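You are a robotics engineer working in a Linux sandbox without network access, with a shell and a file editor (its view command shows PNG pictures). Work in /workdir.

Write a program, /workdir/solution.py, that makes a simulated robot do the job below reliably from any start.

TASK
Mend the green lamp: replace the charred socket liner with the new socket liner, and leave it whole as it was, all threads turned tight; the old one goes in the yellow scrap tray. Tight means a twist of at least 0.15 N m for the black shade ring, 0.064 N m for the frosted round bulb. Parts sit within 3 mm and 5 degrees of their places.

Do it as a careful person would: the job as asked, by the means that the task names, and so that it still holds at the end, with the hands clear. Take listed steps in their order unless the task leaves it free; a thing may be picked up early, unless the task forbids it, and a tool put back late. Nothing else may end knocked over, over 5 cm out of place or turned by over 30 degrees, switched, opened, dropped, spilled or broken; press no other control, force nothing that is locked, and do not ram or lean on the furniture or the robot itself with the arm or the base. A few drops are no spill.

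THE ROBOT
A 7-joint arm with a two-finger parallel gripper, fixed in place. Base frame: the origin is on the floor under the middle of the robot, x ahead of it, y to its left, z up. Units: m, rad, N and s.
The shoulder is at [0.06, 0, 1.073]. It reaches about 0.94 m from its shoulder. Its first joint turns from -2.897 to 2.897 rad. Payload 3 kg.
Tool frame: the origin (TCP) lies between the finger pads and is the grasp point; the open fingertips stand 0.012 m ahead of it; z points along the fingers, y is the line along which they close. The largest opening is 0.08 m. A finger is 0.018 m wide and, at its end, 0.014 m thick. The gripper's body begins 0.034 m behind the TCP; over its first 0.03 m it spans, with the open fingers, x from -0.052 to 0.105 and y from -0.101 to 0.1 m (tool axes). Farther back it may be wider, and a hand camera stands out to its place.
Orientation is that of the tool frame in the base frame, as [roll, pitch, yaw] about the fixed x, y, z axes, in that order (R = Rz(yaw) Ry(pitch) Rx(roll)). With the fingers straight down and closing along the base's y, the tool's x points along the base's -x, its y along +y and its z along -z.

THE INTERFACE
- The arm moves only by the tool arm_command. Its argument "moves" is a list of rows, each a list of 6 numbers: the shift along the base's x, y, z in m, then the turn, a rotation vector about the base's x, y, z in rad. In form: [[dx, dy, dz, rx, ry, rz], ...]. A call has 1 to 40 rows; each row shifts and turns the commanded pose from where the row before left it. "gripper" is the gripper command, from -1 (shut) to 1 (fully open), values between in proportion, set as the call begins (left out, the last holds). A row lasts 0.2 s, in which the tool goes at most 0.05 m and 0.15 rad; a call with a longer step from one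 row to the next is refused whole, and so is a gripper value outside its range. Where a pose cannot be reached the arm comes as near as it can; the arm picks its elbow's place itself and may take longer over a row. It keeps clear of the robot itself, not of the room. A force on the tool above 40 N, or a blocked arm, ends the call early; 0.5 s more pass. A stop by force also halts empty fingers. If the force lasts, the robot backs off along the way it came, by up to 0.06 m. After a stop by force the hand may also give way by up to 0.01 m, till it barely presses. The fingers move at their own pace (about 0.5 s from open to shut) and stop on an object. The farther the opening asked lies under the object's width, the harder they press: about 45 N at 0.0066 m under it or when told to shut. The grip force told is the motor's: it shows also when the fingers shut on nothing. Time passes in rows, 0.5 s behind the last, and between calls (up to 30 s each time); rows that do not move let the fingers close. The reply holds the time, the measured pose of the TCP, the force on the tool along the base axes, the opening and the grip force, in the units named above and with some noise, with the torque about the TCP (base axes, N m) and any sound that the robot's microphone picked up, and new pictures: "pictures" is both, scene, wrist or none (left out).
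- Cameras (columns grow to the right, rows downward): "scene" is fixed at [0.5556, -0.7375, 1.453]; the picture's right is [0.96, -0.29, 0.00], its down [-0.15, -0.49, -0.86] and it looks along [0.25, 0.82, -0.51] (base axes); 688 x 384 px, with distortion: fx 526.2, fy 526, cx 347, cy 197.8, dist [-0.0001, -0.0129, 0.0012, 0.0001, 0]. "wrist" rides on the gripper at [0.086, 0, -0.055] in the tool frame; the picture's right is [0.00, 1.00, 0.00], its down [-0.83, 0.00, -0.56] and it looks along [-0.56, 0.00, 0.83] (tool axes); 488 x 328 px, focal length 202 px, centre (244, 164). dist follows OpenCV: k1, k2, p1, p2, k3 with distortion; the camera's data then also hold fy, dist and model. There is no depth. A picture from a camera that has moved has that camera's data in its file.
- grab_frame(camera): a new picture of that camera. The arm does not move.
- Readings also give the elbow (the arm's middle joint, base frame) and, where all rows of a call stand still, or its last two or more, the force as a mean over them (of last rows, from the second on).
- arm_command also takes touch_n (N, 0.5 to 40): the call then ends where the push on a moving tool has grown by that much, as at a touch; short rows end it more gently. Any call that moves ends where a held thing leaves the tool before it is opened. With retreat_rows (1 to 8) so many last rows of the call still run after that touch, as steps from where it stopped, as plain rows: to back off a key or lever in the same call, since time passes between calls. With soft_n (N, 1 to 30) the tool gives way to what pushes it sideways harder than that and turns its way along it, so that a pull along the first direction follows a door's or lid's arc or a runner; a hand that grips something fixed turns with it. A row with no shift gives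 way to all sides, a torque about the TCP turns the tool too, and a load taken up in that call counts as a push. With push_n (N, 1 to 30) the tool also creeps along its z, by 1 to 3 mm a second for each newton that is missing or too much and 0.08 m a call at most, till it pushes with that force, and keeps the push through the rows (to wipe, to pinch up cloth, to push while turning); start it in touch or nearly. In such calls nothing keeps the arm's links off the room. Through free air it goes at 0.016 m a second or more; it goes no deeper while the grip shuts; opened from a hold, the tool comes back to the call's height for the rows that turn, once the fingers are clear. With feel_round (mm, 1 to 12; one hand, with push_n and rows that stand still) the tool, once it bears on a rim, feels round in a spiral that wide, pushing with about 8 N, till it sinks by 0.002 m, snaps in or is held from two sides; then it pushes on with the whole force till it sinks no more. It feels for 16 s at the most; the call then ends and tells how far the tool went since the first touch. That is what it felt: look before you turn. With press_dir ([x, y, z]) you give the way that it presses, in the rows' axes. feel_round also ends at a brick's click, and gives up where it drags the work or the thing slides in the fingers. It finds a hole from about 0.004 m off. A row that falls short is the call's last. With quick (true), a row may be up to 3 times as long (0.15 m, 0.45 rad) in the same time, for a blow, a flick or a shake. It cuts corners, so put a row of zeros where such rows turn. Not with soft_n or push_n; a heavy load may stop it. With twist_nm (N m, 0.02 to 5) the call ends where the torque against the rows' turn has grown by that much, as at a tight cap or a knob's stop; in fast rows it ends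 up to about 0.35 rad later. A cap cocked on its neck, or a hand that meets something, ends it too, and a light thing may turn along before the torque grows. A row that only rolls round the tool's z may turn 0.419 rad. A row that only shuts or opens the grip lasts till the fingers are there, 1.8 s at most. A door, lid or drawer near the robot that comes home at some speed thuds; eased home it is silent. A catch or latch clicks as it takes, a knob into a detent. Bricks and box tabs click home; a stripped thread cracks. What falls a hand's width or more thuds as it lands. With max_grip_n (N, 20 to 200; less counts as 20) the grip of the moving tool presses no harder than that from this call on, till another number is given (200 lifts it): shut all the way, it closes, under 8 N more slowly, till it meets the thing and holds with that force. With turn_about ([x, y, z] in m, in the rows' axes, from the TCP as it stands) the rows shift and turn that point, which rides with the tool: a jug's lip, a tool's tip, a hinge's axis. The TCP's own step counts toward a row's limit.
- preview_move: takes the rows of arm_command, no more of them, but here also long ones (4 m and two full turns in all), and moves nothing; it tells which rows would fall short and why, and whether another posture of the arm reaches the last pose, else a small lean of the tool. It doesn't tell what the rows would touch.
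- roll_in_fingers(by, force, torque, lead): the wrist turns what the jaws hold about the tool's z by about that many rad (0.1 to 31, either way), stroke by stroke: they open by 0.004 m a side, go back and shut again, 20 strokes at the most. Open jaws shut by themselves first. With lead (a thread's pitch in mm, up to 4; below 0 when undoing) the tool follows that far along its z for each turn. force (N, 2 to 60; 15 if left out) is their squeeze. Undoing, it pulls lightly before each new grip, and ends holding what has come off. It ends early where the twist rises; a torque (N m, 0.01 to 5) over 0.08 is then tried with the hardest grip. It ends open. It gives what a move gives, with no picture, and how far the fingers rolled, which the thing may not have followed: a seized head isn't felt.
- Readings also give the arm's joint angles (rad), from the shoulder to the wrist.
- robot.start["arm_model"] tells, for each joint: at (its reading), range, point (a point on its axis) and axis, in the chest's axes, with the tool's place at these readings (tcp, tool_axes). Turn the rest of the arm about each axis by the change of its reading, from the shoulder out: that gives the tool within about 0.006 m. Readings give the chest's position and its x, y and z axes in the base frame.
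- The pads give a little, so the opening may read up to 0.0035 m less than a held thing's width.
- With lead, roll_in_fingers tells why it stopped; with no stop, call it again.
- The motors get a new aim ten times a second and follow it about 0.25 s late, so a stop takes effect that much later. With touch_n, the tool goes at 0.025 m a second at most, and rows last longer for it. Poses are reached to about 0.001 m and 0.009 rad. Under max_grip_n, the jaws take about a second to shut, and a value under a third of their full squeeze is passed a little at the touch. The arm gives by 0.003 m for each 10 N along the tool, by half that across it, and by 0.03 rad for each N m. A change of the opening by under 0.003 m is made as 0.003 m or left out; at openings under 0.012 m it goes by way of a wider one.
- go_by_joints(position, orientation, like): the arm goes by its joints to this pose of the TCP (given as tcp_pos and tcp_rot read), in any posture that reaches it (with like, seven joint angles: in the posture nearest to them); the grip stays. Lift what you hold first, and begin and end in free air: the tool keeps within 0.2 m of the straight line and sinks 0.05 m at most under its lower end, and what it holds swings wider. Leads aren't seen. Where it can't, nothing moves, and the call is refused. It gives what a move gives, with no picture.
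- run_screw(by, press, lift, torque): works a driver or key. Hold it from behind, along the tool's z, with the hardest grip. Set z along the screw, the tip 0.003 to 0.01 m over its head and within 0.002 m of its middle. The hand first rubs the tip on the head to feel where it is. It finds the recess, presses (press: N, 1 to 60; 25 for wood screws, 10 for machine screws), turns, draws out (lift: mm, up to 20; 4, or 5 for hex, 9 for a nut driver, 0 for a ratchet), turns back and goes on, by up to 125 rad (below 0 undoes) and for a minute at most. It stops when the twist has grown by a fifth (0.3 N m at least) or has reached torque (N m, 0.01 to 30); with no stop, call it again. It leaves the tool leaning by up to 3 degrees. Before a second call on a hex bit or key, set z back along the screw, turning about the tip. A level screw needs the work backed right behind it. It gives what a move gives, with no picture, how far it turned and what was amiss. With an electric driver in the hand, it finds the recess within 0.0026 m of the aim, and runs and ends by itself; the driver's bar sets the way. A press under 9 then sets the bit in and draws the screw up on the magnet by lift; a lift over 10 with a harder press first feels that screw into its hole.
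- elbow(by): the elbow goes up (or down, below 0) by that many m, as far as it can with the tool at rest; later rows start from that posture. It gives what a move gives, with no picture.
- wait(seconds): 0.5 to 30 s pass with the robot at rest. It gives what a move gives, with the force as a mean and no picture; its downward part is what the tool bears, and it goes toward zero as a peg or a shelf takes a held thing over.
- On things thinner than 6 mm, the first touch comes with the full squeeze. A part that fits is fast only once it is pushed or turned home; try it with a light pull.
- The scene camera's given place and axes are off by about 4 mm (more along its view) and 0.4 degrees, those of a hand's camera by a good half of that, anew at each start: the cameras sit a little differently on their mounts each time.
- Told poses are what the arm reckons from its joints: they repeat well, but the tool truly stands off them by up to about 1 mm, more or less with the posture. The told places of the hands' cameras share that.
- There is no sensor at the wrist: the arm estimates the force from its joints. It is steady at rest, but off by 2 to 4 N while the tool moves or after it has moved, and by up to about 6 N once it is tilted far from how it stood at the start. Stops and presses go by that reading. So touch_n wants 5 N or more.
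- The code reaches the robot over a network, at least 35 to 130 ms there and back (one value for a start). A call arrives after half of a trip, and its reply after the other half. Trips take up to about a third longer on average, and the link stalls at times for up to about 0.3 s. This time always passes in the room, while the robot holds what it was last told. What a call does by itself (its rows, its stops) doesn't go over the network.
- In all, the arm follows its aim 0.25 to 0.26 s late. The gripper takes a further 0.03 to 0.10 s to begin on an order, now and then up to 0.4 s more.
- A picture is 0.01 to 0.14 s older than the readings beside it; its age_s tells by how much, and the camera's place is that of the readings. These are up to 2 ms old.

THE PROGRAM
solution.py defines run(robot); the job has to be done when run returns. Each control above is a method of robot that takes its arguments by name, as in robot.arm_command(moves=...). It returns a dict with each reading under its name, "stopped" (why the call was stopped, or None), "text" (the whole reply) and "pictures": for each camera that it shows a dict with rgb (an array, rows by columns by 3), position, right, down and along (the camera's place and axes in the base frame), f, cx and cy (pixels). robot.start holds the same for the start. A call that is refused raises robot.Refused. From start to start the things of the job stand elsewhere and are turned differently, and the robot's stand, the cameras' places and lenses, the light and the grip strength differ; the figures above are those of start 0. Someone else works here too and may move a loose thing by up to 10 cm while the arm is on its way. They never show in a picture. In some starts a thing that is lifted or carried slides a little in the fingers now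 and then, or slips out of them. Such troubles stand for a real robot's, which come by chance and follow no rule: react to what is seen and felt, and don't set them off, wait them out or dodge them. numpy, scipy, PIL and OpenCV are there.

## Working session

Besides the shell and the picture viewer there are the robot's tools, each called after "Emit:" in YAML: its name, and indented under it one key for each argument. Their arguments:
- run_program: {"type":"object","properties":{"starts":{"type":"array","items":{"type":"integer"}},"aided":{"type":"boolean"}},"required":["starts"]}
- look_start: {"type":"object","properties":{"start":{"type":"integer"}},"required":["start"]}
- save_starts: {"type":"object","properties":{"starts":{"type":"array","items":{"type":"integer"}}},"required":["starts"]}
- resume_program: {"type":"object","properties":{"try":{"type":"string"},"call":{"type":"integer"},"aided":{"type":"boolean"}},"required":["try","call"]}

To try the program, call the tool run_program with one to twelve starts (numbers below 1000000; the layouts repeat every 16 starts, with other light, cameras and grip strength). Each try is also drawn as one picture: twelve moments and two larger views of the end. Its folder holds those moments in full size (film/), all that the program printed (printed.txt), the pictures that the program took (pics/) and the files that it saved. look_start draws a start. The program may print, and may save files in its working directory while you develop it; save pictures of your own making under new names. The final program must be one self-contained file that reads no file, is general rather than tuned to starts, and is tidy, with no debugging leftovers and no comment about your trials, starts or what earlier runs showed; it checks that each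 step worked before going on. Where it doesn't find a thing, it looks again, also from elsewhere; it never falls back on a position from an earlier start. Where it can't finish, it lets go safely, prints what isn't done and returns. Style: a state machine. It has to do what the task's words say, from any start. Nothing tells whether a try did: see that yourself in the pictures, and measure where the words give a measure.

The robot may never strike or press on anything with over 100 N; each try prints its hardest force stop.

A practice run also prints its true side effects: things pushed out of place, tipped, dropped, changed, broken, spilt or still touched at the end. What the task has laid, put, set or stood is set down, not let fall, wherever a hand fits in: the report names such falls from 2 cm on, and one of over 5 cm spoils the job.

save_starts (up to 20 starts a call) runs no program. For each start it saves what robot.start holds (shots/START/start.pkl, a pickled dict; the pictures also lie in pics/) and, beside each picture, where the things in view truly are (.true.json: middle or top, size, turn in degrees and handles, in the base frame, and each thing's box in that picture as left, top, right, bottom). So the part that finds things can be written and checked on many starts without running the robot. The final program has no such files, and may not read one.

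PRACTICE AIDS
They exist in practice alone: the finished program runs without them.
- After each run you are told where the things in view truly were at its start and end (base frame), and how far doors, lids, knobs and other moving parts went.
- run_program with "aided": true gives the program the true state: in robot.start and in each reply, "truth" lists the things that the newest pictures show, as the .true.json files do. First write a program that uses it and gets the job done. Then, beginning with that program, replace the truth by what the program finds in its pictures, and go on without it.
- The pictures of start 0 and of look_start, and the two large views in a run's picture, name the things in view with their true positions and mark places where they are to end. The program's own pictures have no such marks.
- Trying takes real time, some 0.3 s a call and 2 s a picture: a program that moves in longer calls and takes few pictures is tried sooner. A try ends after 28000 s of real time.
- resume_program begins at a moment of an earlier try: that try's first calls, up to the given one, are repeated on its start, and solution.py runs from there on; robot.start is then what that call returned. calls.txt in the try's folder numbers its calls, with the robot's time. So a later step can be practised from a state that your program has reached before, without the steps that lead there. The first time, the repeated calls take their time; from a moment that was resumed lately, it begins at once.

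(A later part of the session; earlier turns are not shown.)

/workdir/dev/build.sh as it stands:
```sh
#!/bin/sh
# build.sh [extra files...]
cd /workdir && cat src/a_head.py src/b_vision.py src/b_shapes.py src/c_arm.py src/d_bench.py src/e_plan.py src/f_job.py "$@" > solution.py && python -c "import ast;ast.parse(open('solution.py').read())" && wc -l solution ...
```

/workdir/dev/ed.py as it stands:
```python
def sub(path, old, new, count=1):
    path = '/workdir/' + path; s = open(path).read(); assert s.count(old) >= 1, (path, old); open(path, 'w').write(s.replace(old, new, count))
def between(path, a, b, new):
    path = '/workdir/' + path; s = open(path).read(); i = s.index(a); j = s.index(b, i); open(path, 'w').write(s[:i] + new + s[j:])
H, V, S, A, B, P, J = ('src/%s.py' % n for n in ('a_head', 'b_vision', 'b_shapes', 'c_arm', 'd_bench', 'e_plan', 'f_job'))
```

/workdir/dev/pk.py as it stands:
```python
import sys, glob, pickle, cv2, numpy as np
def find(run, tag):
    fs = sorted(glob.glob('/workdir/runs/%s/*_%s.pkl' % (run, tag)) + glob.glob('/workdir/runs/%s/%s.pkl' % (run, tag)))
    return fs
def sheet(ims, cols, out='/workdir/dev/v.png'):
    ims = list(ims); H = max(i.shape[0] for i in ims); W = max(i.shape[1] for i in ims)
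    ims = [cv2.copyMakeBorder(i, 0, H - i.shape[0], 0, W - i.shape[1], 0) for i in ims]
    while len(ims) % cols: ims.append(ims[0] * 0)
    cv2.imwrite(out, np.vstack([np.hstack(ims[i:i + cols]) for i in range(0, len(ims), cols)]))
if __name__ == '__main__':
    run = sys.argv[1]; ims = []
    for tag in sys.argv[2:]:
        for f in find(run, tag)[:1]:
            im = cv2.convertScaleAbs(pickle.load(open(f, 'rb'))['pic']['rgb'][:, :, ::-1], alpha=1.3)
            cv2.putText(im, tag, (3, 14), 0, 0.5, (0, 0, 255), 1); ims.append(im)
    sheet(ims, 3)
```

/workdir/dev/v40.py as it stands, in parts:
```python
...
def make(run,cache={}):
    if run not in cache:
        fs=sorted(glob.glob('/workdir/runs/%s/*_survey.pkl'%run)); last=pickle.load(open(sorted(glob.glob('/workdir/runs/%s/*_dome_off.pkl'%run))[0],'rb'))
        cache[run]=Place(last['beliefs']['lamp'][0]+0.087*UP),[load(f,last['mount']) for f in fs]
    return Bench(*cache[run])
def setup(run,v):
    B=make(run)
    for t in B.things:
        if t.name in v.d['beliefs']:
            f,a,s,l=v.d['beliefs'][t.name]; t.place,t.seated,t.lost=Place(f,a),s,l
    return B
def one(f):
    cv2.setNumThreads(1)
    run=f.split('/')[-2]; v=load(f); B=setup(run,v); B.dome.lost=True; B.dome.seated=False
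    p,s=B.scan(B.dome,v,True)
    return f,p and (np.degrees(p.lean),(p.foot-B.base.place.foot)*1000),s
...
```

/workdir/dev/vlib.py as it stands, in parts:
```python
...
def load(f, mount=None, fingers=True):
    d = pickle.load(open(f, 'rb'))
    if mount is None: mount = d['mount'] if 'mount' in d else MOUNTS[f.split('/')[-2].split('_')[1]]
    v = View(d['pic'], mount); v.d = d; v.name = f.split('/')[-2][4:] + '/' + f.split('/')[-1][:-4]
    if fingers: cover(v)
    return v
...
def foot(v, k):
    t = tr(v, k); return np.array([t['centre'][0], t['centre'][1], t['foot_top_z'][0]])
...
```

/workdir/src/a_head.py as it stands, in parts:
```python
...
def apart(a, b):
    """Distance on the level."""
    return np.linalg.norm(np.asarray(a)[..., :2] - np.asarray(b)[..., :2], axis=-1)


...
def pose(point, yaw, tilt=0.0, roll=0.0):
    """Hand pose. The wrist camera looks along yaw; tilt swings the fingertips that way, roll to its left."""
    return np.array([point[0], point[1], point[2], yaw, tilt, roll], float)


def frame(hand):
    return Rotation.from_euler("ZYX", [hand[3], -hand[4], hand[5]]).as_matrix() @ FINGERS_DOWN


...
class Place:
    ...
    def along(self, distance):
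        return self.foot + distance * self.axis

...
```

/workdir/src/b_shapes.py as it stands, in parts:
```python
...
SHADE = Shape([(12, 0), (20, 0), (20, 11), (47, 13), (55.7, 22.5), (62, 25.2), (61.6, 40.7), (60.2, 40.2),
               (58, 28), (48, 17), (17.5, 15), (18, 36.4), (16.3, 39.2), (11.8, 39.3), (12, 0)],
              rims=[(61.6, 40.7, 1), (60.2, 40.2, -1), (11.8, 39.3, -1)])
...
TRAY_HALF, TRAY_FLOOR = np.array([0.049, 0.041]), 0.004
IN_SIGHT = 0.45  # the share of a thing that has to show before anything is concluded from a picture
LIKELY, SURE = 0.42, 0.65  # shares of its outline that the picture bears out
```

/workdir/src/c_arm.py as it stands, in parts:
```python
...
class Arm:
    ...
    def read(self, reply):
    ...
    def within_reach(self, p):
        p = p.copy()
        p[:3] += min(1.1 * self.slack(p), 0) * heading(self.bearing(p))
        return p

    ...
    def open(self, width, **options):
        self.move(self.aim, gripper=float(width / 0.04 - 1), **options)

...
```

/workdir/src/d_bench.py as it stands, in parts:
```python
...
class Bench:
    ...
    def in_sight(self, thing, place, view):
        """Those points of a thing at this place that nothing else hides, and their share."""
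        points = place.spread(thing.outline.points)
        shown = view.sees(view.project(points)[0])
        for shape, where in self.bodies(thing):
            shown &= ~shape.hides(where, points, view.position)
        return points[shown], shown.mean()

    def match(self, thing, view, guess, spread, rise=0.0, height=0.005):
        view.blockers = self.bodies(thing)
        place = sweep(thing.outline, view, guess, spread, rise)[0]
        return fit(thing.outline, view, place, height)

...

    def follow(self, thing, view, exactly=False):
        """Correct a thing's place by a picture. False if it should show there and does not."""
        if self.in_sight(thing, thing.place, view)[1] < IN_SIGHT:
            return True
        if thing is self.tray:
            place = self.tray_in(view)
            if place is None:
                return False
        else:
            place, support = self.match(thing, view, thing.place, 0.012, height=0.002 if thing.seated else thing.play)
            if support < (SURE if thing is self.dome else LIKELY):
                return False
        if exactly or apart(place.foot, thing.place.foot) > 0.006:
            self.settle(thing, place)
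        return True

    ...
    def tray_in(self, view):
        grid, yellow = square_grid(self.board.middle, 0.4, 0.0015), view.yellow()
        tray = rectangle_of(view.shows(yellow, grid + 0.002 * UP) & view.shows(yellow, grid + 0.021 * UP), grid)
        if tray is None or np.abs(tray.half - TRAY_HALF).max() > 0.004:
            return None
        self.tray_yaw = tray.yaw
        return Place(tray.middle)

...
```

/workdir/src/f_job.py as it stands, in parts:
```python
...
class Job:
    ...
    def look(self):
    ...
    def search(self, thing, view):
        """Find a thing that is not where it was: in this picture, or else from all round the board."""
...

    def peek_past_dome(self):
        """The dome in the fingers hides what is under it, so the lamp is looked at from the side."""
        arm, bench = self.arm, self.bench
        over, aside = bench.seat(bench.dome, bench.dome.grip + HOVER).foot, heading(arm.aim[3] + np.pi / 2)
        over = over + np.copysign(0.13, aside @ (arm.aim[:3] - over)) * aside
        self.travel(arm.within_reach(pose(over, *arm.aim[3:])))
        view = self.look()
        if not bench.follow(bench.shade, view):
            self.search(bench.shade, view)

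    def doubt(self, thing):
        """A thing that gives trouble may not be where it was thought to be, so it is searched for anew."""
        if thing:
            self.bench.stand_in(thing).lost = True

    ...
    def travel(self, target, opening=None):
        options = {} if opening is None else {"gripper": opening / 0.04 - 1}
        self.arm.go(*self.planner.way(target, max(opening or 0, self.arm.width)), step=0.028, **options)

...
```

```bash
cd /workdir; cut -c1-200 runs/116_start79/log.txt; sh dev/build.sh dev/hook.py dev/fault.py
```

```text
    0 SURVEY #0
    0   mount [ 1.4  2.1  1.6 -0.9  1.3 -0.2] lamp [0.6355 0.5081 0.7505] | scrap tray [ 0.218 -0.009  0.75 ] | bulb block [ 0.113 -0.024  0.75 ] | new liner [0.    0.    0.804]
    0 DOME_OFF #0
    0 BULB_OUT #0
    0 SHADE_OFF #0
    0 OLD_LINER_OUT #0
    0 NEW_LINER_IN #0
    0 SHADE_ON #0
    0 RING_TIGHT #0
    0 BULB_IN #0
    0 DOME_ON #0
  682   look 01 #2 [0.635, 0.509, 0.984, 0.784, 0.003, -0.0] w 0.0499
  682       match dome 0.54 [-2.3 -9.7  1.9] lean 0.009
  682   SEARCH dome [0.635 0.509 0.843]
  682       match dome 0.29 [ 3.8 -1.4 -7.6] lean 0.003
  682   found [0.632 0.495 0.846]
  682     review dome | err base [-0.5, -1.9, -0.5] dome [-7.4, -21.8, 34.9] tilt 28
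  692   look 02 #4 [0.653, 0.559, 0.974, 0.786, 0.152, -0.255] w 0.0499
  692     review dome | err base [-0.5, -1.9, -0.5] dome [-7.6, -21.8, 34.9] tilt 28
  698   look 03 #9 [0.644, 0.535, 0.98, 0.786, 0.152, -0.254] w 0.0226 grip [48.   0.1 74.6] [-0.55  -0.001 -0.835]
  698     review None | err base [-0.5, -1.9, -0.5] dome [-7.5, -21.4, 34.9] tilt 28
  703   look 04 #11 [0.543, 0.6, 0.98, 0.786, 0.152, -0.254] w 0.0226 grip [47.7  0.4 75. ] [-0.547 -0.001 -0.837]
  708   look 05 #13 [0.635, 0.507, 0.982, 0.784, 0.574, 0.002] w 0.0226 grip [47.8  0.3 74.9] [-0.547 -0.001 -0.837]
  708     review lamp | err base [-0.5, -1.9, -0.5] dome [-1.2, -0.1, -0.8]
  714       #15 arm_ [0.6352, 0.5079, 0.9262] -2.358 w 0.0226 F [-0.1, -1.2, -1.1] Mz -0.01 stopped in row 14: the force on the tool changed by as much as w
  715       #16 arm_ [0.6347, 0.508, 0.9262] -2.358 w 0.0226 F [0.0, -1.1, -1.0] Mz -0.04 stopped in row 3: the force on the tool changed by as much as wa
  718   look 06 #19 [0.634, 0.508, 0.981, 0.782, 0.574, 0.002] w 0.0496
  718     review dome | err base [-0.5, -1.9, -0.5] dome [-1.2, -0.7, -0.4]
  718 CHECK #19
  720   look 07 #21 [0.651, 0.398, 1.041, 0.789, -0.0, -0.004] w 0.0496
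  720   SEARCH dome [0.635 0.508 0.837]
  720       match dome 0.99 [-0.   0.3 -4.2] lean 0.005
  720   found [0.635 0.508 0.837]
1511 solution.py
```

Emit:
run_program:
  starts: [75,83,79,76,68]
  aided: true

```text
start 75: the program ran to its end; ended at 717 s after 335 calls; force stops 0; side effects: none; picture: runs/117_start75/film.png
truly, at the start (base frame, m): new socket liner middle [0.564, 0.558, 0.768], turned 57.0 degrees; green enamel shade middle [0.707, 0.438, 0.831], turned -45.0 degrees; opal lamp dome middle [0.707, 0.438, 0.886], turned -45.0 degrees; yellow scrap tray top [0.854, 0.277, 0.755], turned 45.0 degrees
truly, at the end (base frame, m): green enamel shade middle [0.708, 0.438, 0.831], turned -53.0 degrees; opal lamp dome middle [0.707, 0.439, 0.886], turned -55.0 degrees; charred socket liner middle [0.855, 0.278, 0.772], turned -42.0 degrees; yellow scrap tray top [0.854, 0.277, 0.755], turned 45.0 degrees; green lamp base middle [0.708, 0.438, 0.795], turned -45.0 degrees; yellow scrap tray middle [0.854, 0.277, 0.762], turned -45.0 degrees; brown lamp plug middle [0.852, 0.424, 0.758], turned 45.0 degrees; lamp repair board middle [0.753, 0.498, 0.754], turned -45.0 degrees; brown lamp cord middle [0.897, 0.407, 0.754]
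MOVED dome_off:dome [0.061 0.008 0.   ]
t=32 dome_off searched dome: [0.768 0.446 0.837] -> [0.707 0.439 0.837] lean 0.00
FAULT dome_off drop moved [ 1. -1.  0.] tilt 0
t=49 Trying to take the dome off: emulated slip
t=52 dome_off searched dome: [0.707 0.438 0.904] -> [0.707 0.439 0.837] lean 0.00
MOVED shade_off:shade [ 0.021 -0.091  0.   ]
t=195 shade_off searched shade: [0.728 0.347 0.804] -> [0.707 0.439 0.804] lean 0.00
FAULT old_liner_out drop moved [ 0. -1. -1.] tilt 0
t=250 Trying to put the charred liner in the scrap tray: emulated slip
t=272 old_liner_out searched charred liner: [0.707 0.439 0.865] -> [0.707 0.439 0.804] lean 0.00
MOVED old_liner_out:scrap tray [ 0.068 -0.038  0.   ]
t=282 Trying to put the charred liner in the scrap tray: there is no way to set the charred liner down
t=287 old_liner_out searched scrap tray: [0.922 0.239 0.75 ] -> [0.855 0.276 0.75 ] lean 0.00
FAULT new_liner_in drop moved [ 0.  1. -1.] tilt 0
t=319 Trying to fit the new liner: emulated slip
t=324 new_liner_in searched new liner: [0.564 0.558 0.811] -> [0.564 0.559 0.752] lean 0.00
MOVED shade_on:lamp [0.061 0.008 0.   ]
t=362 Trying to put the shell back, with shade and ring: there is no way to set the shade down
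t=376 shade_on searched lamp: [0.768 0.447 0.75 ] -> [0.707 0.438 0.75 ] lean 0.00
FAULT bulb_in drop moved [ 1. -4.  0.] tilt 7
t=458 Trying to screw the bulb in tight: emulated slip
t=463 bulb_in searched bulb: [0.77  0.34  0.823] -> [0.77  0.335 0.751] lean 0.00
MOVED dome_on:lamp [0.052 0.015 0.   ]
t=653 Trying to put the dome back: the dome does not come to rest where it should
t=691 dome_on searched shade: [0.76  0.454 0.804] -> [0.708 0.439 0.804] lean 0.00
t=717 check searched dome: [0.708 0.439 0.837] -> [0.708 0.439 0.838] lean 0.00
The lamp is mended, and the charred liner is in the scrap tray.
t=717 calls 335 pics 67

start 83: the program ran to its end; ended at 680 s after 324 calls; force stops 0; side effects: none; picture: runs/117_start83/film.png
truly, at the start (base frame, m): new socket liner middle [0.507, 0.429, 0.768], turned -43.0 degrees; green enamel shade middle [0.53, 0.332, 0.831], turned -45.0 degrees; opal lamp dome middle [0.53, 0.332, 0.886], turned -45.0 degrees; yellow scrap tray top [0.677, 0.171, 0.755], turned 45.0 degrees
truly, at the end (base frame, m): green enamel shade middle [0.53, 0.333, 0.831], turned -60.0 degrees; opal lamp dome middle [0.53, 0.334, 0.886], turned -45.0 degrees; charred socket liner middle [0.678, 0.171, 0.772], turned -46.0 degrees; yellow scrap tray top [0.678, 0.171, 0.755], turned 45.0 degrees; green lamp base middle [0.53, 0.333, 0.795], turned -47.0 degrees; yellow scrap tray middle [0.678, 0.171, 0.762], turned -45.0 degrees; brown lamp plug middle [0.675, 0.318, 0.758], turned 45.0 degrees; lamp repair board middle [0.576, 0.392, 0.754], turned -45.0 degrees; brown lamp cord middle [0.721, 0.3, 0.754]
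MOVED dome_off:dome [ 0.058 -0.018  0.   ]
t=28 dome_off searched dome: [0.59  0.315 0.839] -> [0.531 0.332 0.839] lean 0.00
t=53 dome_off searched new liner: [0.508 0.429 0.753] -> [0.507 0.43  0.752] lean 0.00
FAULT dome_off drop moved [-1. -1.  0.] tilt 0
t=70 Trying to take the dome off: emulated slip
t=74 dome_off searched dome: [0.531 0.332 0.904] -> [0.531 0.333 0.84 ] lean 0.00
MOVED shade_off:shade [0.054 0.076 0.   ]
t=203 shade_off searched shade: [0.586 0.409 0.806] -> [0.532 0.332 0.806] lean 0.00
FAULT old_liner_out drop moved [ 0.  0. -1.] tilt 0
t=256 Trying to put the charred liner in the scrap tray: emulated slip
t=280 old_liner_out searched charred liner: [0.531 0.333 0.869] -> [0.531 0.333 0.806] lean 0.00
MOVED old_liner_out:scrap tray [-0.001  0.032  0.   ]
FAULT new_liner_in drop moved [ 0.  0. -1.] tilt 0
t=326 Trying to fit the new liner: emulated slip
t=331 new_liner_in searched new liner: [0.507 0.43  0.832] -> [0.506 0.429 0.753] lean 0.01
MOVED shade_on:lamp [ 0.058 -0.018  0.   ]
t=404 Trying to put the shell back, with shade and ring: the shade does not come to rest where it should
t=408 shade_on searched lamp: [0.589 0.315 0.752] -> [0.531 0.333 0.752] lean 0.00
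FAULT bulb_in drop moved [0. 0. 0.] tilt 0
t=493 Trying to screw the bulb in tight: emulated slip
t=497 bulb_in searched bulb: [0.594 0.234 0.822] -> [0.594 0.234 0.753] lean 0.00
MOVED dome_on:lamp [-0.005 -0.09   0.   ]
t=643 dome_on searched shade: [0.526 0.243 0.806] -> [0.531 0.334 0.806] lean 0.00
t=679 check searched dome: [0.531 0.334 0.839] -> [0.531 0.334 0.84 ] lean 0.00
The lamp is mended, and the charred liner is in the scrap tray.
t=679 calls 324 pics 63

start 79: the program ran to its end; ended at 683 s after 331 calls; force stops 0; side effects: none; picture: runs/117_start79/film.png
truly, at the start (base frame, m): new socket liner middle [0.506, 0.619, 0.768], turned -64.0 degrees; green enamel shade middle [0.636, 0.509, 0.831], turned -45.0 degrees; opal lamp dome middle [0.636, 0.509, 0.886], turned -45.0 degrees; yellow scrap tray top [0.783, 0.348, 0.755], turned 45.0 degrees
truly, at the end (base frame, m): green enamel shade middle [0.636, 0.509, 0.831], turned -56.0 degrees; opal lamp dome middle [0.637, 0.51, 0.886], turned -37.0 degrees; charred socket liner middle [0.782, 0.348, 0.772], turned -45.0 degrees; yellow scrap tray top [0.784, 0.348, 0.755], turned 45.0 degrees; green lamp base middle [0.636, 0.509, 0.795], turned -47.0 degrees; yellow scrap tray middle [0.784, 0.348, 0.762], turned -45.0 degrees; brown lamp plug middle [0.781, 0.495, 0.758], turned 45.0 degrees; lamp repair board middle [0.682, 0.569, 0.754], turned -45.0 degrees; brown lamp cord middle [0.827, 0.477, 0.754]
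MOVED dome_off:dome [0.019 0.013 0.   ]
t=33 dome_off searched dome: [0.655 0.522 0.837] -> [0.636 0.508 0.837] lean 0.00
FAULT dome_off drop moved [0. 1. 0.] tilt 0
t=49 Trying to take the dome off: emulated slip
t=53 dome_off searched dome: [0.635 0.508 0.9  ] -> [0.636 0.509 0.837] lean 0.00
MOVED shade_off:shade [-0.07  -0.059  0.   ]
t=192 shade_off searched shade: [0.566 0.45  0.804] -> [0.637 0.509 0.804] lean 0.00
t=229 shade_off searched dome: [0.61 0.68 0.75] -> [0.61  0.679 0.749] lean 0.00
FAULT old_liner_out drop moved [ 0.  0. -1.] tilt 0
t=248 Trying to put the charred liner in the scrap tray: emulated slip
t=270 old_liner_out searched charred liner: [0.635 0.508 0.875] -> [0.636 0.508 0.804] lean 0.00
MOVED old_liner_out:scrap tray [ 0.049 -0.029  0.   ]
t=292 old_liner_out searched scrap tray: [0.831 0.317 0.75 ] -> [0.783 0.348 0.75 ] lean 0.00
FAULT new_liner_in drop moved [ 0.  1. -1.] tilt 0
t=328 Trying to fit the new liner: emulated slip
t=333 new_liner_in searched new liner: [0.505 0.619 0.813] -> [0.505 0.619 0.751] lean 0.00
MOVED shade_on:lamp [0.019 0.013 0.   ]
t=405 Trying to put the shell back, with shade and ring: the shade does not come to rest where it should
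t=408 shade_on searched lamp: [0.655 0.522 0.75 ] -> [0.635 0.508 0.75 ] lean 0.00
FAULT bulb_in drop moved [1. 0. 0.] tilt 0
t=489 Trying to screw the bulb in tight: emulated slip
t=493 bulb_in searched bulb: [0.699 0.41  0.81 ] -> [0.699 0.41  0.75 ] lean 0.00
MOVED dome_on:lamp [0.002 0.05  0.   ]
t=642 dome_on searched dome: [0.64  0.559 0.842] -> [0.637 0.533 0.846] lean 0.31
t=642 Trying to put the dome back: the dome does not sit right on the lamp
t=664 dome_on searched shade: [0.638 0.559 0.804] -> [0.635 0.51  0.804] lean 0.00
t=683 check searched dome: [0.635 0.51  0.837] -> [0.635 0.51  0.837] lean 0.00
The lamp is mended, and the charred liner is in the scrap tray.
t=683 calls 331 pics 65

start 76: the program ran to its end; ended at 525 s after 240 calls; force stops 0; side effects: none; picture: runs/117_start76/film.png
truly, at the start (base frame, m): new socket liner middle [0.559, 0.532, 0.768], turned -71.0 degrees; green enamel shade middle [0.743, 0.403, 0.831], turned -45.0 degrees; opal lamp dome middle [0.743, 0.403, 0.886], turned -45.0 degrees; yellow scrap tray top [0.89, 0.242, 0.755], turned 45.0 degrees
truly, at the end (base frame, m): new socket liner middle [0.742, 0.401, 0.822], turned -69.0 degrees; green enamel shade middle [0.717, 0.465, 0.788], turned -37.0 degrees; opal lamp dome middle [0.605, 0.659, 0.798], turned -42.0 degrees; brass socket shell middle [0.718, 0.462, 0.783], turned -37.0 degrees; black shade ring middle [0.718, 0.463, 0.784], turned -38.0 degrees; frosted round bulb middle [0.805, 0.305, 0.789], turned -16.0 degrees; charred socket liner middle [0.893, 0.241, 0.772], turned -52.0 degrees; yellow scrap tray top [0.89, 0.242, 0.755], turned 45.0 degrees; green lamp base middle [0.742, 0.402, 0.795], turned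 -46.0 degrees; lamp repair board middle [0.789, 0.463, 0.754], turned -45.0 degrees; brown lamp plug middle [0.887, 0.388, 0.758], turned 45.0 degrees; brown lamp cord middle [0.932, 0.371, 0.754]; yellow scrap tray middle [0.89, 0.242, 0.762], turned -45.0 degrees
.803] lean 0.00
FAULT old_liner_out drop moved [ 0.  0. -1.] tilt 0
t=254 Trying to put the charred liner in the scrap tray: emulated slip
t=276 old_liner_out searched charred liner: [0.74  0.402 0.874] -> [0.742 0.402 0.803] lean 0.00
t=286 Trying to put the charred liner in the scrap tray: a move was stopped: stopped in row 5: the held thing left the tool; the commanded pose is now the measured one
t=308 old_liner_out searched charred liner: [0.742 0.402 0.859] -> [0.742 0.402 0.803] lean 0.00
MOVED old_liner_out:scrap tray [-0.01   0.072  0.   ]
t=319 Trying to put the charred liner in the scrap tray: there is no way to set the charred liner down
t=323 old_liner_out searched scrap tray: [0.88  0.312 0.749] -> [0.894 0.235 0.749] lean 0.00
FAULT new_liner_in drop moved [-1. -1. -1.] tilt 0
t=358 Trying to fit the new liner: emulated slip
t=362 new_liner_in searched new liner: [0.558 0.532 0.815] -> [0.557 0.531 0.75 ] lean 0.00
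MOVED shade_on:lamp [-0.021  0.065  0.   ]
t=419 shade_on searched shade: [0.721 0.467 0.807] -> [0.722 0.452 0.764] lean 0.57
t=419 Trying to put the shell back, with shade and ring: the shade does not sit right on the lamp
t=438 Trying to put the shell back, with shade and ring: there is no way to grip the shade
t=443 shade_on searched shade: [0.722 0.452 0.764] -> [0.722 0.452 0.764] lean 0.57
t=443 Trying to put the shell back, with shade and ring: there is no way to grip the shade
t=456 shade_on searched shade: [0.722 0.452 0.764] -> [0.722 0.453 0.764] lean 0.56
t=456 Trying to put the shell back, with shade and ring: there is no way to grip the shade
t=470 shade_on searched shade: [0.722 0.453 0.764] -> [0.722 0.452 0.764] lean 0.56
t=470 Trying to put the shell back, with shade and ring: there is no way to grip the shade
t=484 shade_on searched shade: [0.722 0.452 0.764] -> [0.722 0.453 0.764] lean 0.56
t=484 Trying to put the shell back, with shade and ring: there is no way to grip the shade
t=498 shade_on searched shade: [0.722 0.453 0.764] -> [0.722 0.452 0.764] lean 0.57
t=498 Trying to put the shell back, with shade and ring: there is no way to grip the shade
t=510 shade_on searched shade: [0.722 0.452 0.764] -> [0.722 0.452 0.764] lean 0.57
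t=510 Trying to put the shell back, with shade and ring: there is no way to grip the shade
Not done: put the shell back, with shade and ring; press the shell home and tighten the ring; screw the bulb in tight; put the dome back; check the lamp and the tray
t=525 calls 240 pics 52

start 68: the program ran to its end; ended at 707 s after 344 calls; force stops 0; side effects: none; picture: runs/117_start68/film.png
truly, at the start (base frame, m): new socket liner middle [0.504, 0.606, 0.768], turned -11.0 degrees; green enamel shade middle [0.637, 0.509, 0.831], turned -45.0 degrees; opal lamp dome middle [0.637, 0.509, 0.886], turned -45.0 degrees; yellow scrap tray top [0.784, 0.348, 0.755], turned 45.0 degrees
truly, at the end (base frame, m): green enamel shade middle [0.636, 0.51, 0.831], turned -53.0 degrees; opal lamp dome middle [0.637, 0.509, 0.886], turned -38.0 degrees; charred socket liner middle [0.784, 0.349, 0.772], turned -37.0 degrees; yellow scrap tray top [0.784, 0.348, 0.755], turned 45.0 degrees; green lamp base middle [0.636, 0.51, 0.795], turned -49.0 degrees; yellow scrap tray middle [0.784, 0.348, 0.762], turned -45.0 degrees; brown lamp plug middle [0.781, 0.495, 0.758], turned 45.0 degrees; lamp repair board middle [0.682, 0.569, 0.754], turned -45.0 degrees; brown lamp cord middle [0.827, 0.476, 0.754]
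MOVED dome_off:dome [ 0.007 -0.02   0.   ]
t=29 dome_off searched dome: [0.644 0.488 0.837] -> [0.636 0.509 0.837] lean 0.00
FAULT dome_off drop moved [ 1. -1.  0.] tilt 0
t=46 Trying to take the dome off: emulated slip
t=49 dome_off searched dome: [0.636 0.509 0.913] -> [0.637 0.509 0.837] lean 0.00
MOVED shade_off:shade [-0.054  0.039  0.   ]
t=191 shade_off searched shade: [0.583 0.547 0.804] -> [0.637 0.509 0.804] lean 0.00
FAULT old_liner_out drop moved [ 0.  0. -1.] tilt 0
t=251 Trying to put the charred liner in the scrap tray: emulated slip
t=274 old_liner_out searched charred liner: [0.636 0.509 0.871] -> [0.637 0.509 0.804] lean 0.00
MOVED old_liner_out:scrap tray [-0.069  0.034  0.   ]
t=284 Trying to put the charred liner in the scrap tray: there is no way to set the charred liner down
t=289 old_liner_out searched scrap tray: [0.716 0.379 0.75 ] -> [0.784 0.347 0.75 ] lean 0.00
FAULT new_liner_in drop moved [ 0. -1. -1.] tilt 0
t=324 Trying to fit the new liner: emulated slip
t=328 new_liner_in searched new liner: [0.505 0.604 0.827] -> [0.504 0.605 0.751] lean 0.00
MOVED shade_on:lamp [ 0.007 -0.02   0.   ]
t=407 Trying to put the shell back, with shade and ring: the shade does not come to rest where it should
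t=420 shade_on searched lamp: [0.644 0.488 0.75 ] -> [0.637 0.51  0.75 ] lean 0.00
FAULT bulb_in drop moved [1. 0. 0.] tilt 0
t=501 Trying to screw the bulb in tight: emulated slip
t=505 bulb_in searched bulb: [0.699 0.409 0.827] -> [0.7   0.41  0.751] lean 0.00
MOVED dome_on:lamp [ 0.042 -0.046  0.   ]
t=667 Trying to put the dome back: the dome does not come to rest where it should
t=682 dome_on searched shade: [0.679 0.463 0.804] -> [0.636 0.51  0.804] lean 0.00
t=707 check searched dome: [0.636 0.51  0.837] -> [0.636 0.51  0.838] lean 0.00
The lamp is mended, and the charred liner is in the scrap tray.
t=707 calls 344 pics 63
```

```bash
cd /workdir; python - <<'EOF'
import glob,re,numpy as np,os
for f in sorted(glob.glob('runs/*/printed.txt')):
    s=open(f).read(); L=s.split('\n')
    for i,l in enumerate(L):
        m=re.search(r'(\w+) searched ([a-z ]+): \[(.*?)\] -> \[(.*?)\]',l)
        if m:
            a,b=(np.array(x.split(),float) for x in m.group(3,4))
            if np.linalg.norm((a-b)[:2])>0.015 and abs(a[2]-b[2])<0.01 and not any(x.startswith('MOVED') for x in L[max(0,i-3):i]): print(f.split('/')[1],l)
EOF
for r in 75 79 68; do awk '/DOME_ON/{f=1} f' runs/117_start$r/log.txt | grep -A6 MOVED | cut -c1-170; done
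```

```text
039_start33 t=976 dome_on searched dome: [0.491 0.587 0.75 ] -> [0.425 0.527 0.749] lean 0.00
039_start34 t=300 shade_off searched dome: [0.683 0.511 0.751] -> [0.665 0.541 0.751] lean 0.00
062_start57 t=240 shade_off searched new liner: [0.462 0.573 0.75 ] -> [0.414 0.575 0.75 ] lean 0.00
063_start57 t=226 shade_off searched new liner: [0.462 0.573 0.75 ] -> [0.433 0.573 0.752] lean 0.00
101_start87 t=621 dome_on searched dome: [0.392 0.53  0.751] -> [0.449 0.507 0.751] lean 0.00
101_start87 t=624 dome_on searched dome: [0.449 0.507 0.751] -> [0.47  0.499 0.751] lean 0.00
113_start79 t=630 dome_on searched dome: [0.612 0.678 0.749] -> [0.685 0.657 0.75 ] lean 0.01
114_start79 t=603 dome_on searched dome: [0.612 0.678 0.749] -> [0.562 0.636 0.749] lean 0.00
  610 MOVED dome_on:lamp [0.052 0.015 0.   ]
  614   look 55 #277 [0.64, 0.503, 0.978, 1.178, 0.501, -0.002] w 0.0227 grip [41.9  0.4 76.4] [-0.478 -0.004 -0.878]
  621   look 56 #281 [0.761, 0.454, 0.983, 1.177, 0.506, 0.002] w 0.0227 grip [45.   1.8 74.5] [-0.516 -0.022 -0.856]
  621     review lamp | err base [52.6, 16.0, -0.6] dome [-1.1, -1.5, 2.0] tilt 2
  627       #285 arm_ [0.7596, 0.4543, 0.9681] -1.971 w 0.0227 F [1.7, -0.6, -0.9] Mz -0.01 stopped in row 5: the force on the tool changed by as much as wa
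  629       #286 arm_ [0.7575, 0.455, 0.9411] -1.976 w 0.0227 F [-2.0, -0.3, 2.5] Mz -0.13 stopped in row 8: the force on the tool changed by as much as wa
  630       #287 arm_ [0.7584, 0.4544, 0.9397] -1.976 w 0.0227 F [0.1, -0.4, 0.9] Mz -0.11 stopped in row 3: the force on the tool changed by as much as wa
  612 MOVED dome_on:lamp [0.002 0.05  0.   ]
  617   look 56 #299 [0.518, 0.608, 0.979, 1.179, 0.497, 0.0] w 0.0227 grip [41.7  0.5 75.7] [-0.484 -0.006 -0.875]
  622   look 57 #301 [0.639, 0.558, 0.979, 1.181, 0.501, -0.002] w 0.0227 grip [46.1 -0.3 73.5] [-0.533  0.004 -0.846]
  622     review lamp | err base [1.9, 49.7, -0.7] dome [-0.9, -2.6, 3.6] tilt 3
  628       #303 arm_ [0.638, 0.5593, 0.932] -1.96 w 0.0227 F [1.4, -2.3, -2.3] Mz 0.1 stopped in row 12: the force on the tool changed by as much as w
  629       #304 arm_ [0.6393, 0.5581, 0.9291] -1.953 w 0.0227 F [1.7, -0.5, -1.1] Mz 0.11 stopped in row 3: the force on the tool changed by as much as wa
  630       #305 arm_ [0.6392, 0.5594, 0.9287] -1.953 w 0.0227 F [3.2, -0.9, -0.6] Mz 0.15 stopped in row 3: the force on the tool changed by as much as wa
  623 MOVED dome_on:lamp [ 0.042 -0.046  0.   ]
  628   look 55 #296 [0.558, 0.513, 0.98, 1.18, 0.501, -0.004] w 0.0224 grip [41.9 -0.7 76.4] [-0.48   0.002 -0.877]
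  635   look 56 #300 [0.68, 0.462, 0.982, 1.175, 0.501, -0.002] w 0.0224 grip [41.5 -0.1 76. ] [-0.481 -0.003 -0.877]
  635     review lamp | err base [42.8, -45.8, -0.7] dome [0.3, -1.0, -0.1]
  642       #304 arm_ [0.6825, 0.4612, 0.9807] -1.967 w 0.0224 F [-2.5, -2.1, 5.6] Mz 0.05 stopped in row 3: the force on the tool changed by as much as wa
  643       #305 arm_ [0.6835, 0.4593, 0.9796] -1.969 w 0.0224 F [0.4, -0.8, 3.1] Mz 0.02 stopped in row 3: the force on the tool changed by as much as wa
  644       #306 arm_ [0.6834, 0.4597, 0.9798] -1.965 w 0.0224 F [0.8, -1.5, 3.5] Mz 0.06 stopped in row 3: the force on the tool changed by as much as wa
```

```bash
cd /workdir/dev; cat > v41.py <<'EOF'
from vlib import *
ims=[]
for f in ['117_start83/'+x for x in sorted(os.listdir('/workdir/runs/117_start83')) if 'shade_on' in x][:3]+['117_start76/'+x for x in sorted(os.listdir('/workdir/runs/117_start76')) if 'shade_on' in x][1:3]+['117_start79/56_dome_on.pkl']:
    v=load('/workdir/runs/'+f); im=cv2.convertScaleAbs(v.d['pic']['rgb'][:,:,::-1],alpha=1.2).copy()
    cv2.putText(im,v.name,(3,14),0,0.5,(0,255,255),1); ims.append(im)
sheet(ims,3)
EOF
python v41.py
```

```text
(no output)
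```

View /workdir/dev/v.png

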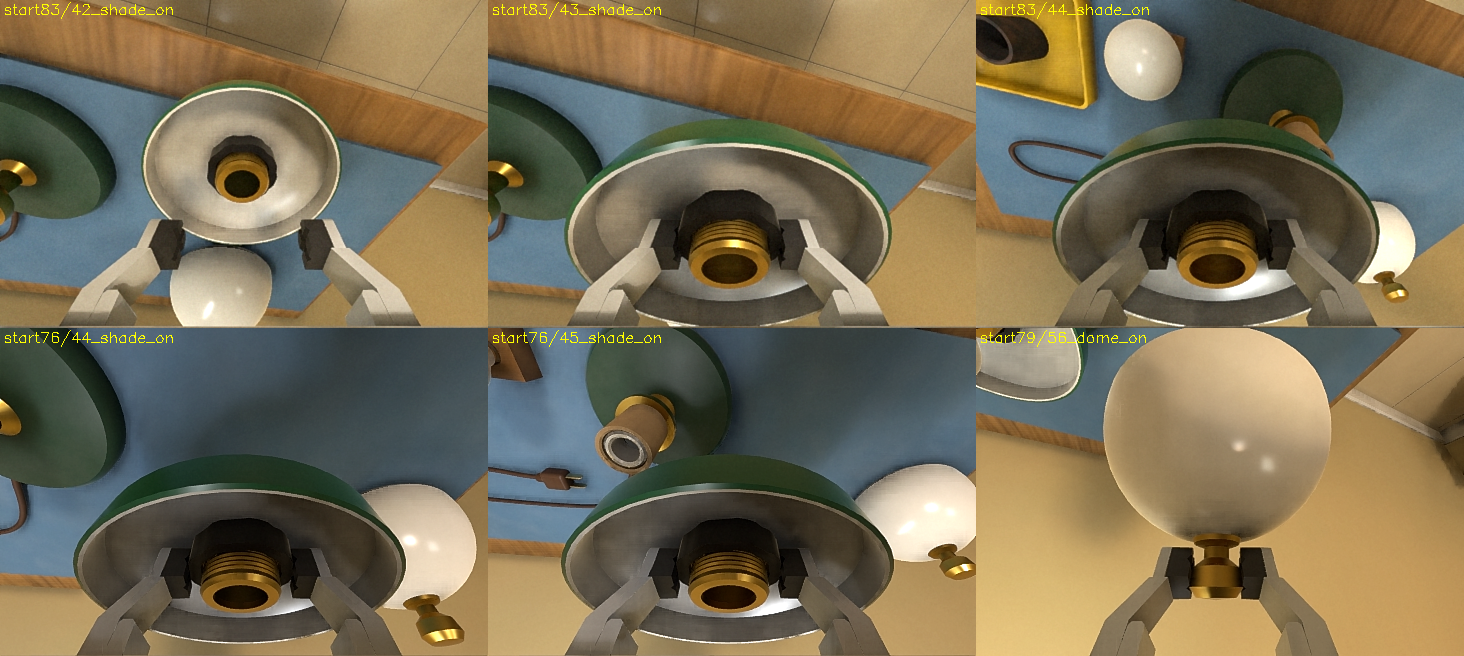

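```bash
cd /workdir/dev; cat > v42.py <<'EOF'
exec(open('v40.py').read().split('def one(')[0])
rows=[]
for run in sorted(os.listdir('/workdir/runs')):
    if run[:3]>='060' and glob.glob('/workdir/runs/%s/*_survey.pkl'%run) and glob.glob('/workdir/runs/%s/*_dome_off.pkl'%run):
        for f in sorted(glob.glob('/workdir/runs/%s/*_shade_on.pkl'%run)):
            d=pickle.load(open(f,'rb'))
            if d['held']=='shade' and apart(d['at'],d['beliefs']['lamp'][0])<0.02:
                v=load(f); B=setup(run,v); sh=B.in_sight(B.base,B.base.place,v)[1]
                p,s=B.match(B.base,v,B.base.place,0.012,height=0.002)
                try: err=apart(foot(v,'base'),B.base.place.foot)*1000
                except IndexError: err=-1
                print(v.name,'share %.2f sup %.2f'%(sh,s),'shift %.1f'%(apart(p.foot,B.base.place.foot)*1000),'belief err %.0f'%err)
EOF
timeout 500 python v42.py
```

```text
start59/31_shade_on share 0.17 sup 0.75 shift 0.4 belief err 1
start64/30_shade_on share 0.17 sup 0.77 shift 0.3 belief err 1
start65/30_shade_on share 0.15 sup 0.74 shift 0.2 belief err 2
start66/30_shade_on share 0.42 sup 0.68 shift 0.3 belief err 1
start67/31_shade_on share 0.14 sup 0.80 shift 0.5 belief err 2
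start68/31_shade_on share 0.17 sup 0.74 shift 0.5 belief err 1
start69/30_shade_on share 0.17 sup 0.50 shift 0.1 belief err 0
start70/33_shade_on share 0.20 sup 0.87 shift 0.3 belief err 1
start71/31_shade_on share 0.20 sup 0.78 shift 0.5 belief err 1
start72/30_shade_on share 0.15 sup 0.84 shift 0.1 belief err 1
start75/30_shade_on share 0.15 sup 0.72 shift 0.6 belief err 1
start76/30_shade_on share 0.39 sup 0.79 shift 0.3 belief err 1
start76/43_shade_on share 0.40 sup 0.77 shift 0.1 belief err 1
start79/48_shade_on share 0.18 sup 0.73 shift 0.7 belief err 1
start87/43_shade_on share 0.18 sup 0.80 shift 0.3 belief err 1
start77/40_shade_on share 0.15 sup 0.89 shift 0.1 belief err 0
start77/40_shade_on share 0.15 sup 0.90 shift 0.7 belief err 0
start80/40_shade_on share 0.17 sup 0.62 shift 0.3 belief err 1
start84/42_shade_on share 0.15 sup 0.78 shift 0.3 belief err 1
start79/43_shade_on share 0.15 sup 0.23 shift 14.6 belief err 23
start79/44_shade_on share 0.31 sup 0.43 shift 19.6 belief err 23
start79/45_shade_on share 0.50 sup 0.29 shift 18.9 belief err 23
start79/46_shade_on share 0.51 sup 0.76 shift 0.4 belief err 0
start82/41_shade_on share 0.40 sup 0.22 shift 13.1 belief err 66
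start82/42_shade_on share 0.18 sup 0.24 shift 11.8 belief err 66
start82/43_shade_on share 0.07 sup 0.21 shift 5.2 belief err 66
start82/44_shade_on share 0.07 sup 0.24 shift 5.8 belief err 66
start82/45_shade_on share 0.04 sup 0.19 shift 6.4 belief err 66
start82/46_shade_on share 0.04 sup 0.53 shift 18.1 belief err 66
start82/47_shade_on share 0.04 sup 0.67 shift 15.2 belief err 66
start82/48_shade_on share 0.04 sup 0.00 shift 15.7 belief err 66
start82/49_shade_on share 0.03 sup 0.00 shift 12.1 belief err 67
start83/45_shade_on share 0.16 sup 0.19 shift 12.1 belief err 62
start83/46_shade_on share 0.17 sup 0.13 shift 8.4 belief err 62
start83/47_shade_on share 0.17 sup 0.11 shift 7.7 belief err 62
start83/48_shade_on share 0.17 sup 0.17 shift 7.2 belief err 62
start83/49_shade_on share 0.17 sup 0.11 shift 9.1 belief err 63
start83/50_shade_on share 0.18 sup 0.23 shift 8.5 belief err 63
start83/51_shade_on share 0.18 sup 0.21 shift 9.7 belief err 63
start83/52_shade_on share 0.18 sup 0.22 shift 9.4 belief err 63
start75/44_shade_on share 0.16 sup 0.71 shift 0.9 belief err 1
start79/42_shade_on share 0.16 sup 0.15 shift 13.9 belief err 23
start79/43_shade_on share 0.48 sup 0.39 shift 19.5 belief err 23
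start79/44_shade_on share 0.56 sup 0.71 shift 0.2 belief err 1
start82/41_shade_on share 0.37 sup 0.18 shift 11.6 belief err 65
start82/42_shade_on share 0.21 sup 0.17 shift 12.2 belief err 65
start82/45_shade_on share 0.07 sup 0.76 shift 1.2 belief err 2
start83/44_shade_on share 0.17 sup 0.09 shift 8.2 belief err 62
start83/45_shade_on share 0.25 sup 0.12 shift 8.0 belief err 62
start83/46_shade_on share 0.18 sup 0.90 shift 0.5 belief err 1
start68/40_shade_on share 0.16 sup 0.15 shift 14.6 belief err 22
start68/41_shade_on share 0.25 sup 0.23 shift 17.9 belief err 22
start68/43_shade_on share 0.16 sup 0.70 shift 0.3 belief err 1
start75/43_shade_on share 0.17 sup 0.63 shift 0.9 belief err 0
start76/45_shade_on share 0.37 sup 0.12 shift 6.2 belief err 68
start79/42_shade_on share 0.16 sup 0.45 shift 19.0 belief err 23
start79/43_shade_on share 0.28 sup 0.45 shift 19.4 belief err 23
start79/44_shade_on share 0.16 sup 0.76 shift 0.3 belief err 1
start83/44_shade_on share 0.16 sup 0.14 shift 8.6 belief err 62
start83/45_shade_on share 0.21 sup 0.18 shift 7.4 belief err 62
start83/46_shade_on share 0.17 sup 0.89 shift 0.0 belief err 1
```

```bash
cd /workdir/dev; cat > e49.py <<'EOF'
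from ed import *
between(J, '''    def peek_past_dome(self):''', '''    def doubt(self''', '''    def peek_past_dome(self):
        """The dome in the fingers hides what is under it, so the hand first goes where the lamp shows beside it."""
        arm, shade = self.arm, self.bench.shade
        points = [shade.place.along(SHADE.height) - frame(arm.aim) @ [0.02, aside, 0.14] for aside in (-0.16, 0.16)]
        self.travel(arm.within_reach(pose(min(points, key=lambda point: apart(point, arm.aim)), *arm.aim[3:])))
        view = self.look()
        if not self.bench.follow(shade, view):
            self.search(shade, view)

''')
between(B, '''    def follow(self''', '''        if thing is self.tray:
            place = self.tray_in(view)
            if place is None''', '''    def follow(self, thing, view, exactly=False):
        """Correct a thing's place by a picture. False if it should show there and does not.
        Of the lamp's base, the glimpse past the held shade is enough to tell that."""
        share = self.in_sight(thing, thing.place, view)[1]
        if share < (GLIMPSE if thing is self.base else IN_SIGHT):
            return True
''')
sub(B, "        if exactly or apart(place.foot, thing.place.foot) > 0.006:", "        if (exactly and share >= IN_SIGHT) or apart(place.foot, thing.place.foot) > 0.006:")
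sub(S, "IN_SIGHT = 0.45  # the share of a thing that has to show before anything is concluded from a picture", "GLIMPSE, IN_SIGHT = 0.1, 0.45  # shares of a thing that have to show before anything is concluded from a picture")
EOF
python e49.py; cd ..; cat > dev/faults.json <<'EOF'
{"drops": {}, "moved": ["shade_on:lamp", "dome_on:lamp"]}
EOF
sh dev/build.sh dev/hook.py dev/fault.py; awk 'length > 120 {print FILENAME": "FNR": "length}' src/*.py
```

```text
1512 solution.py
```

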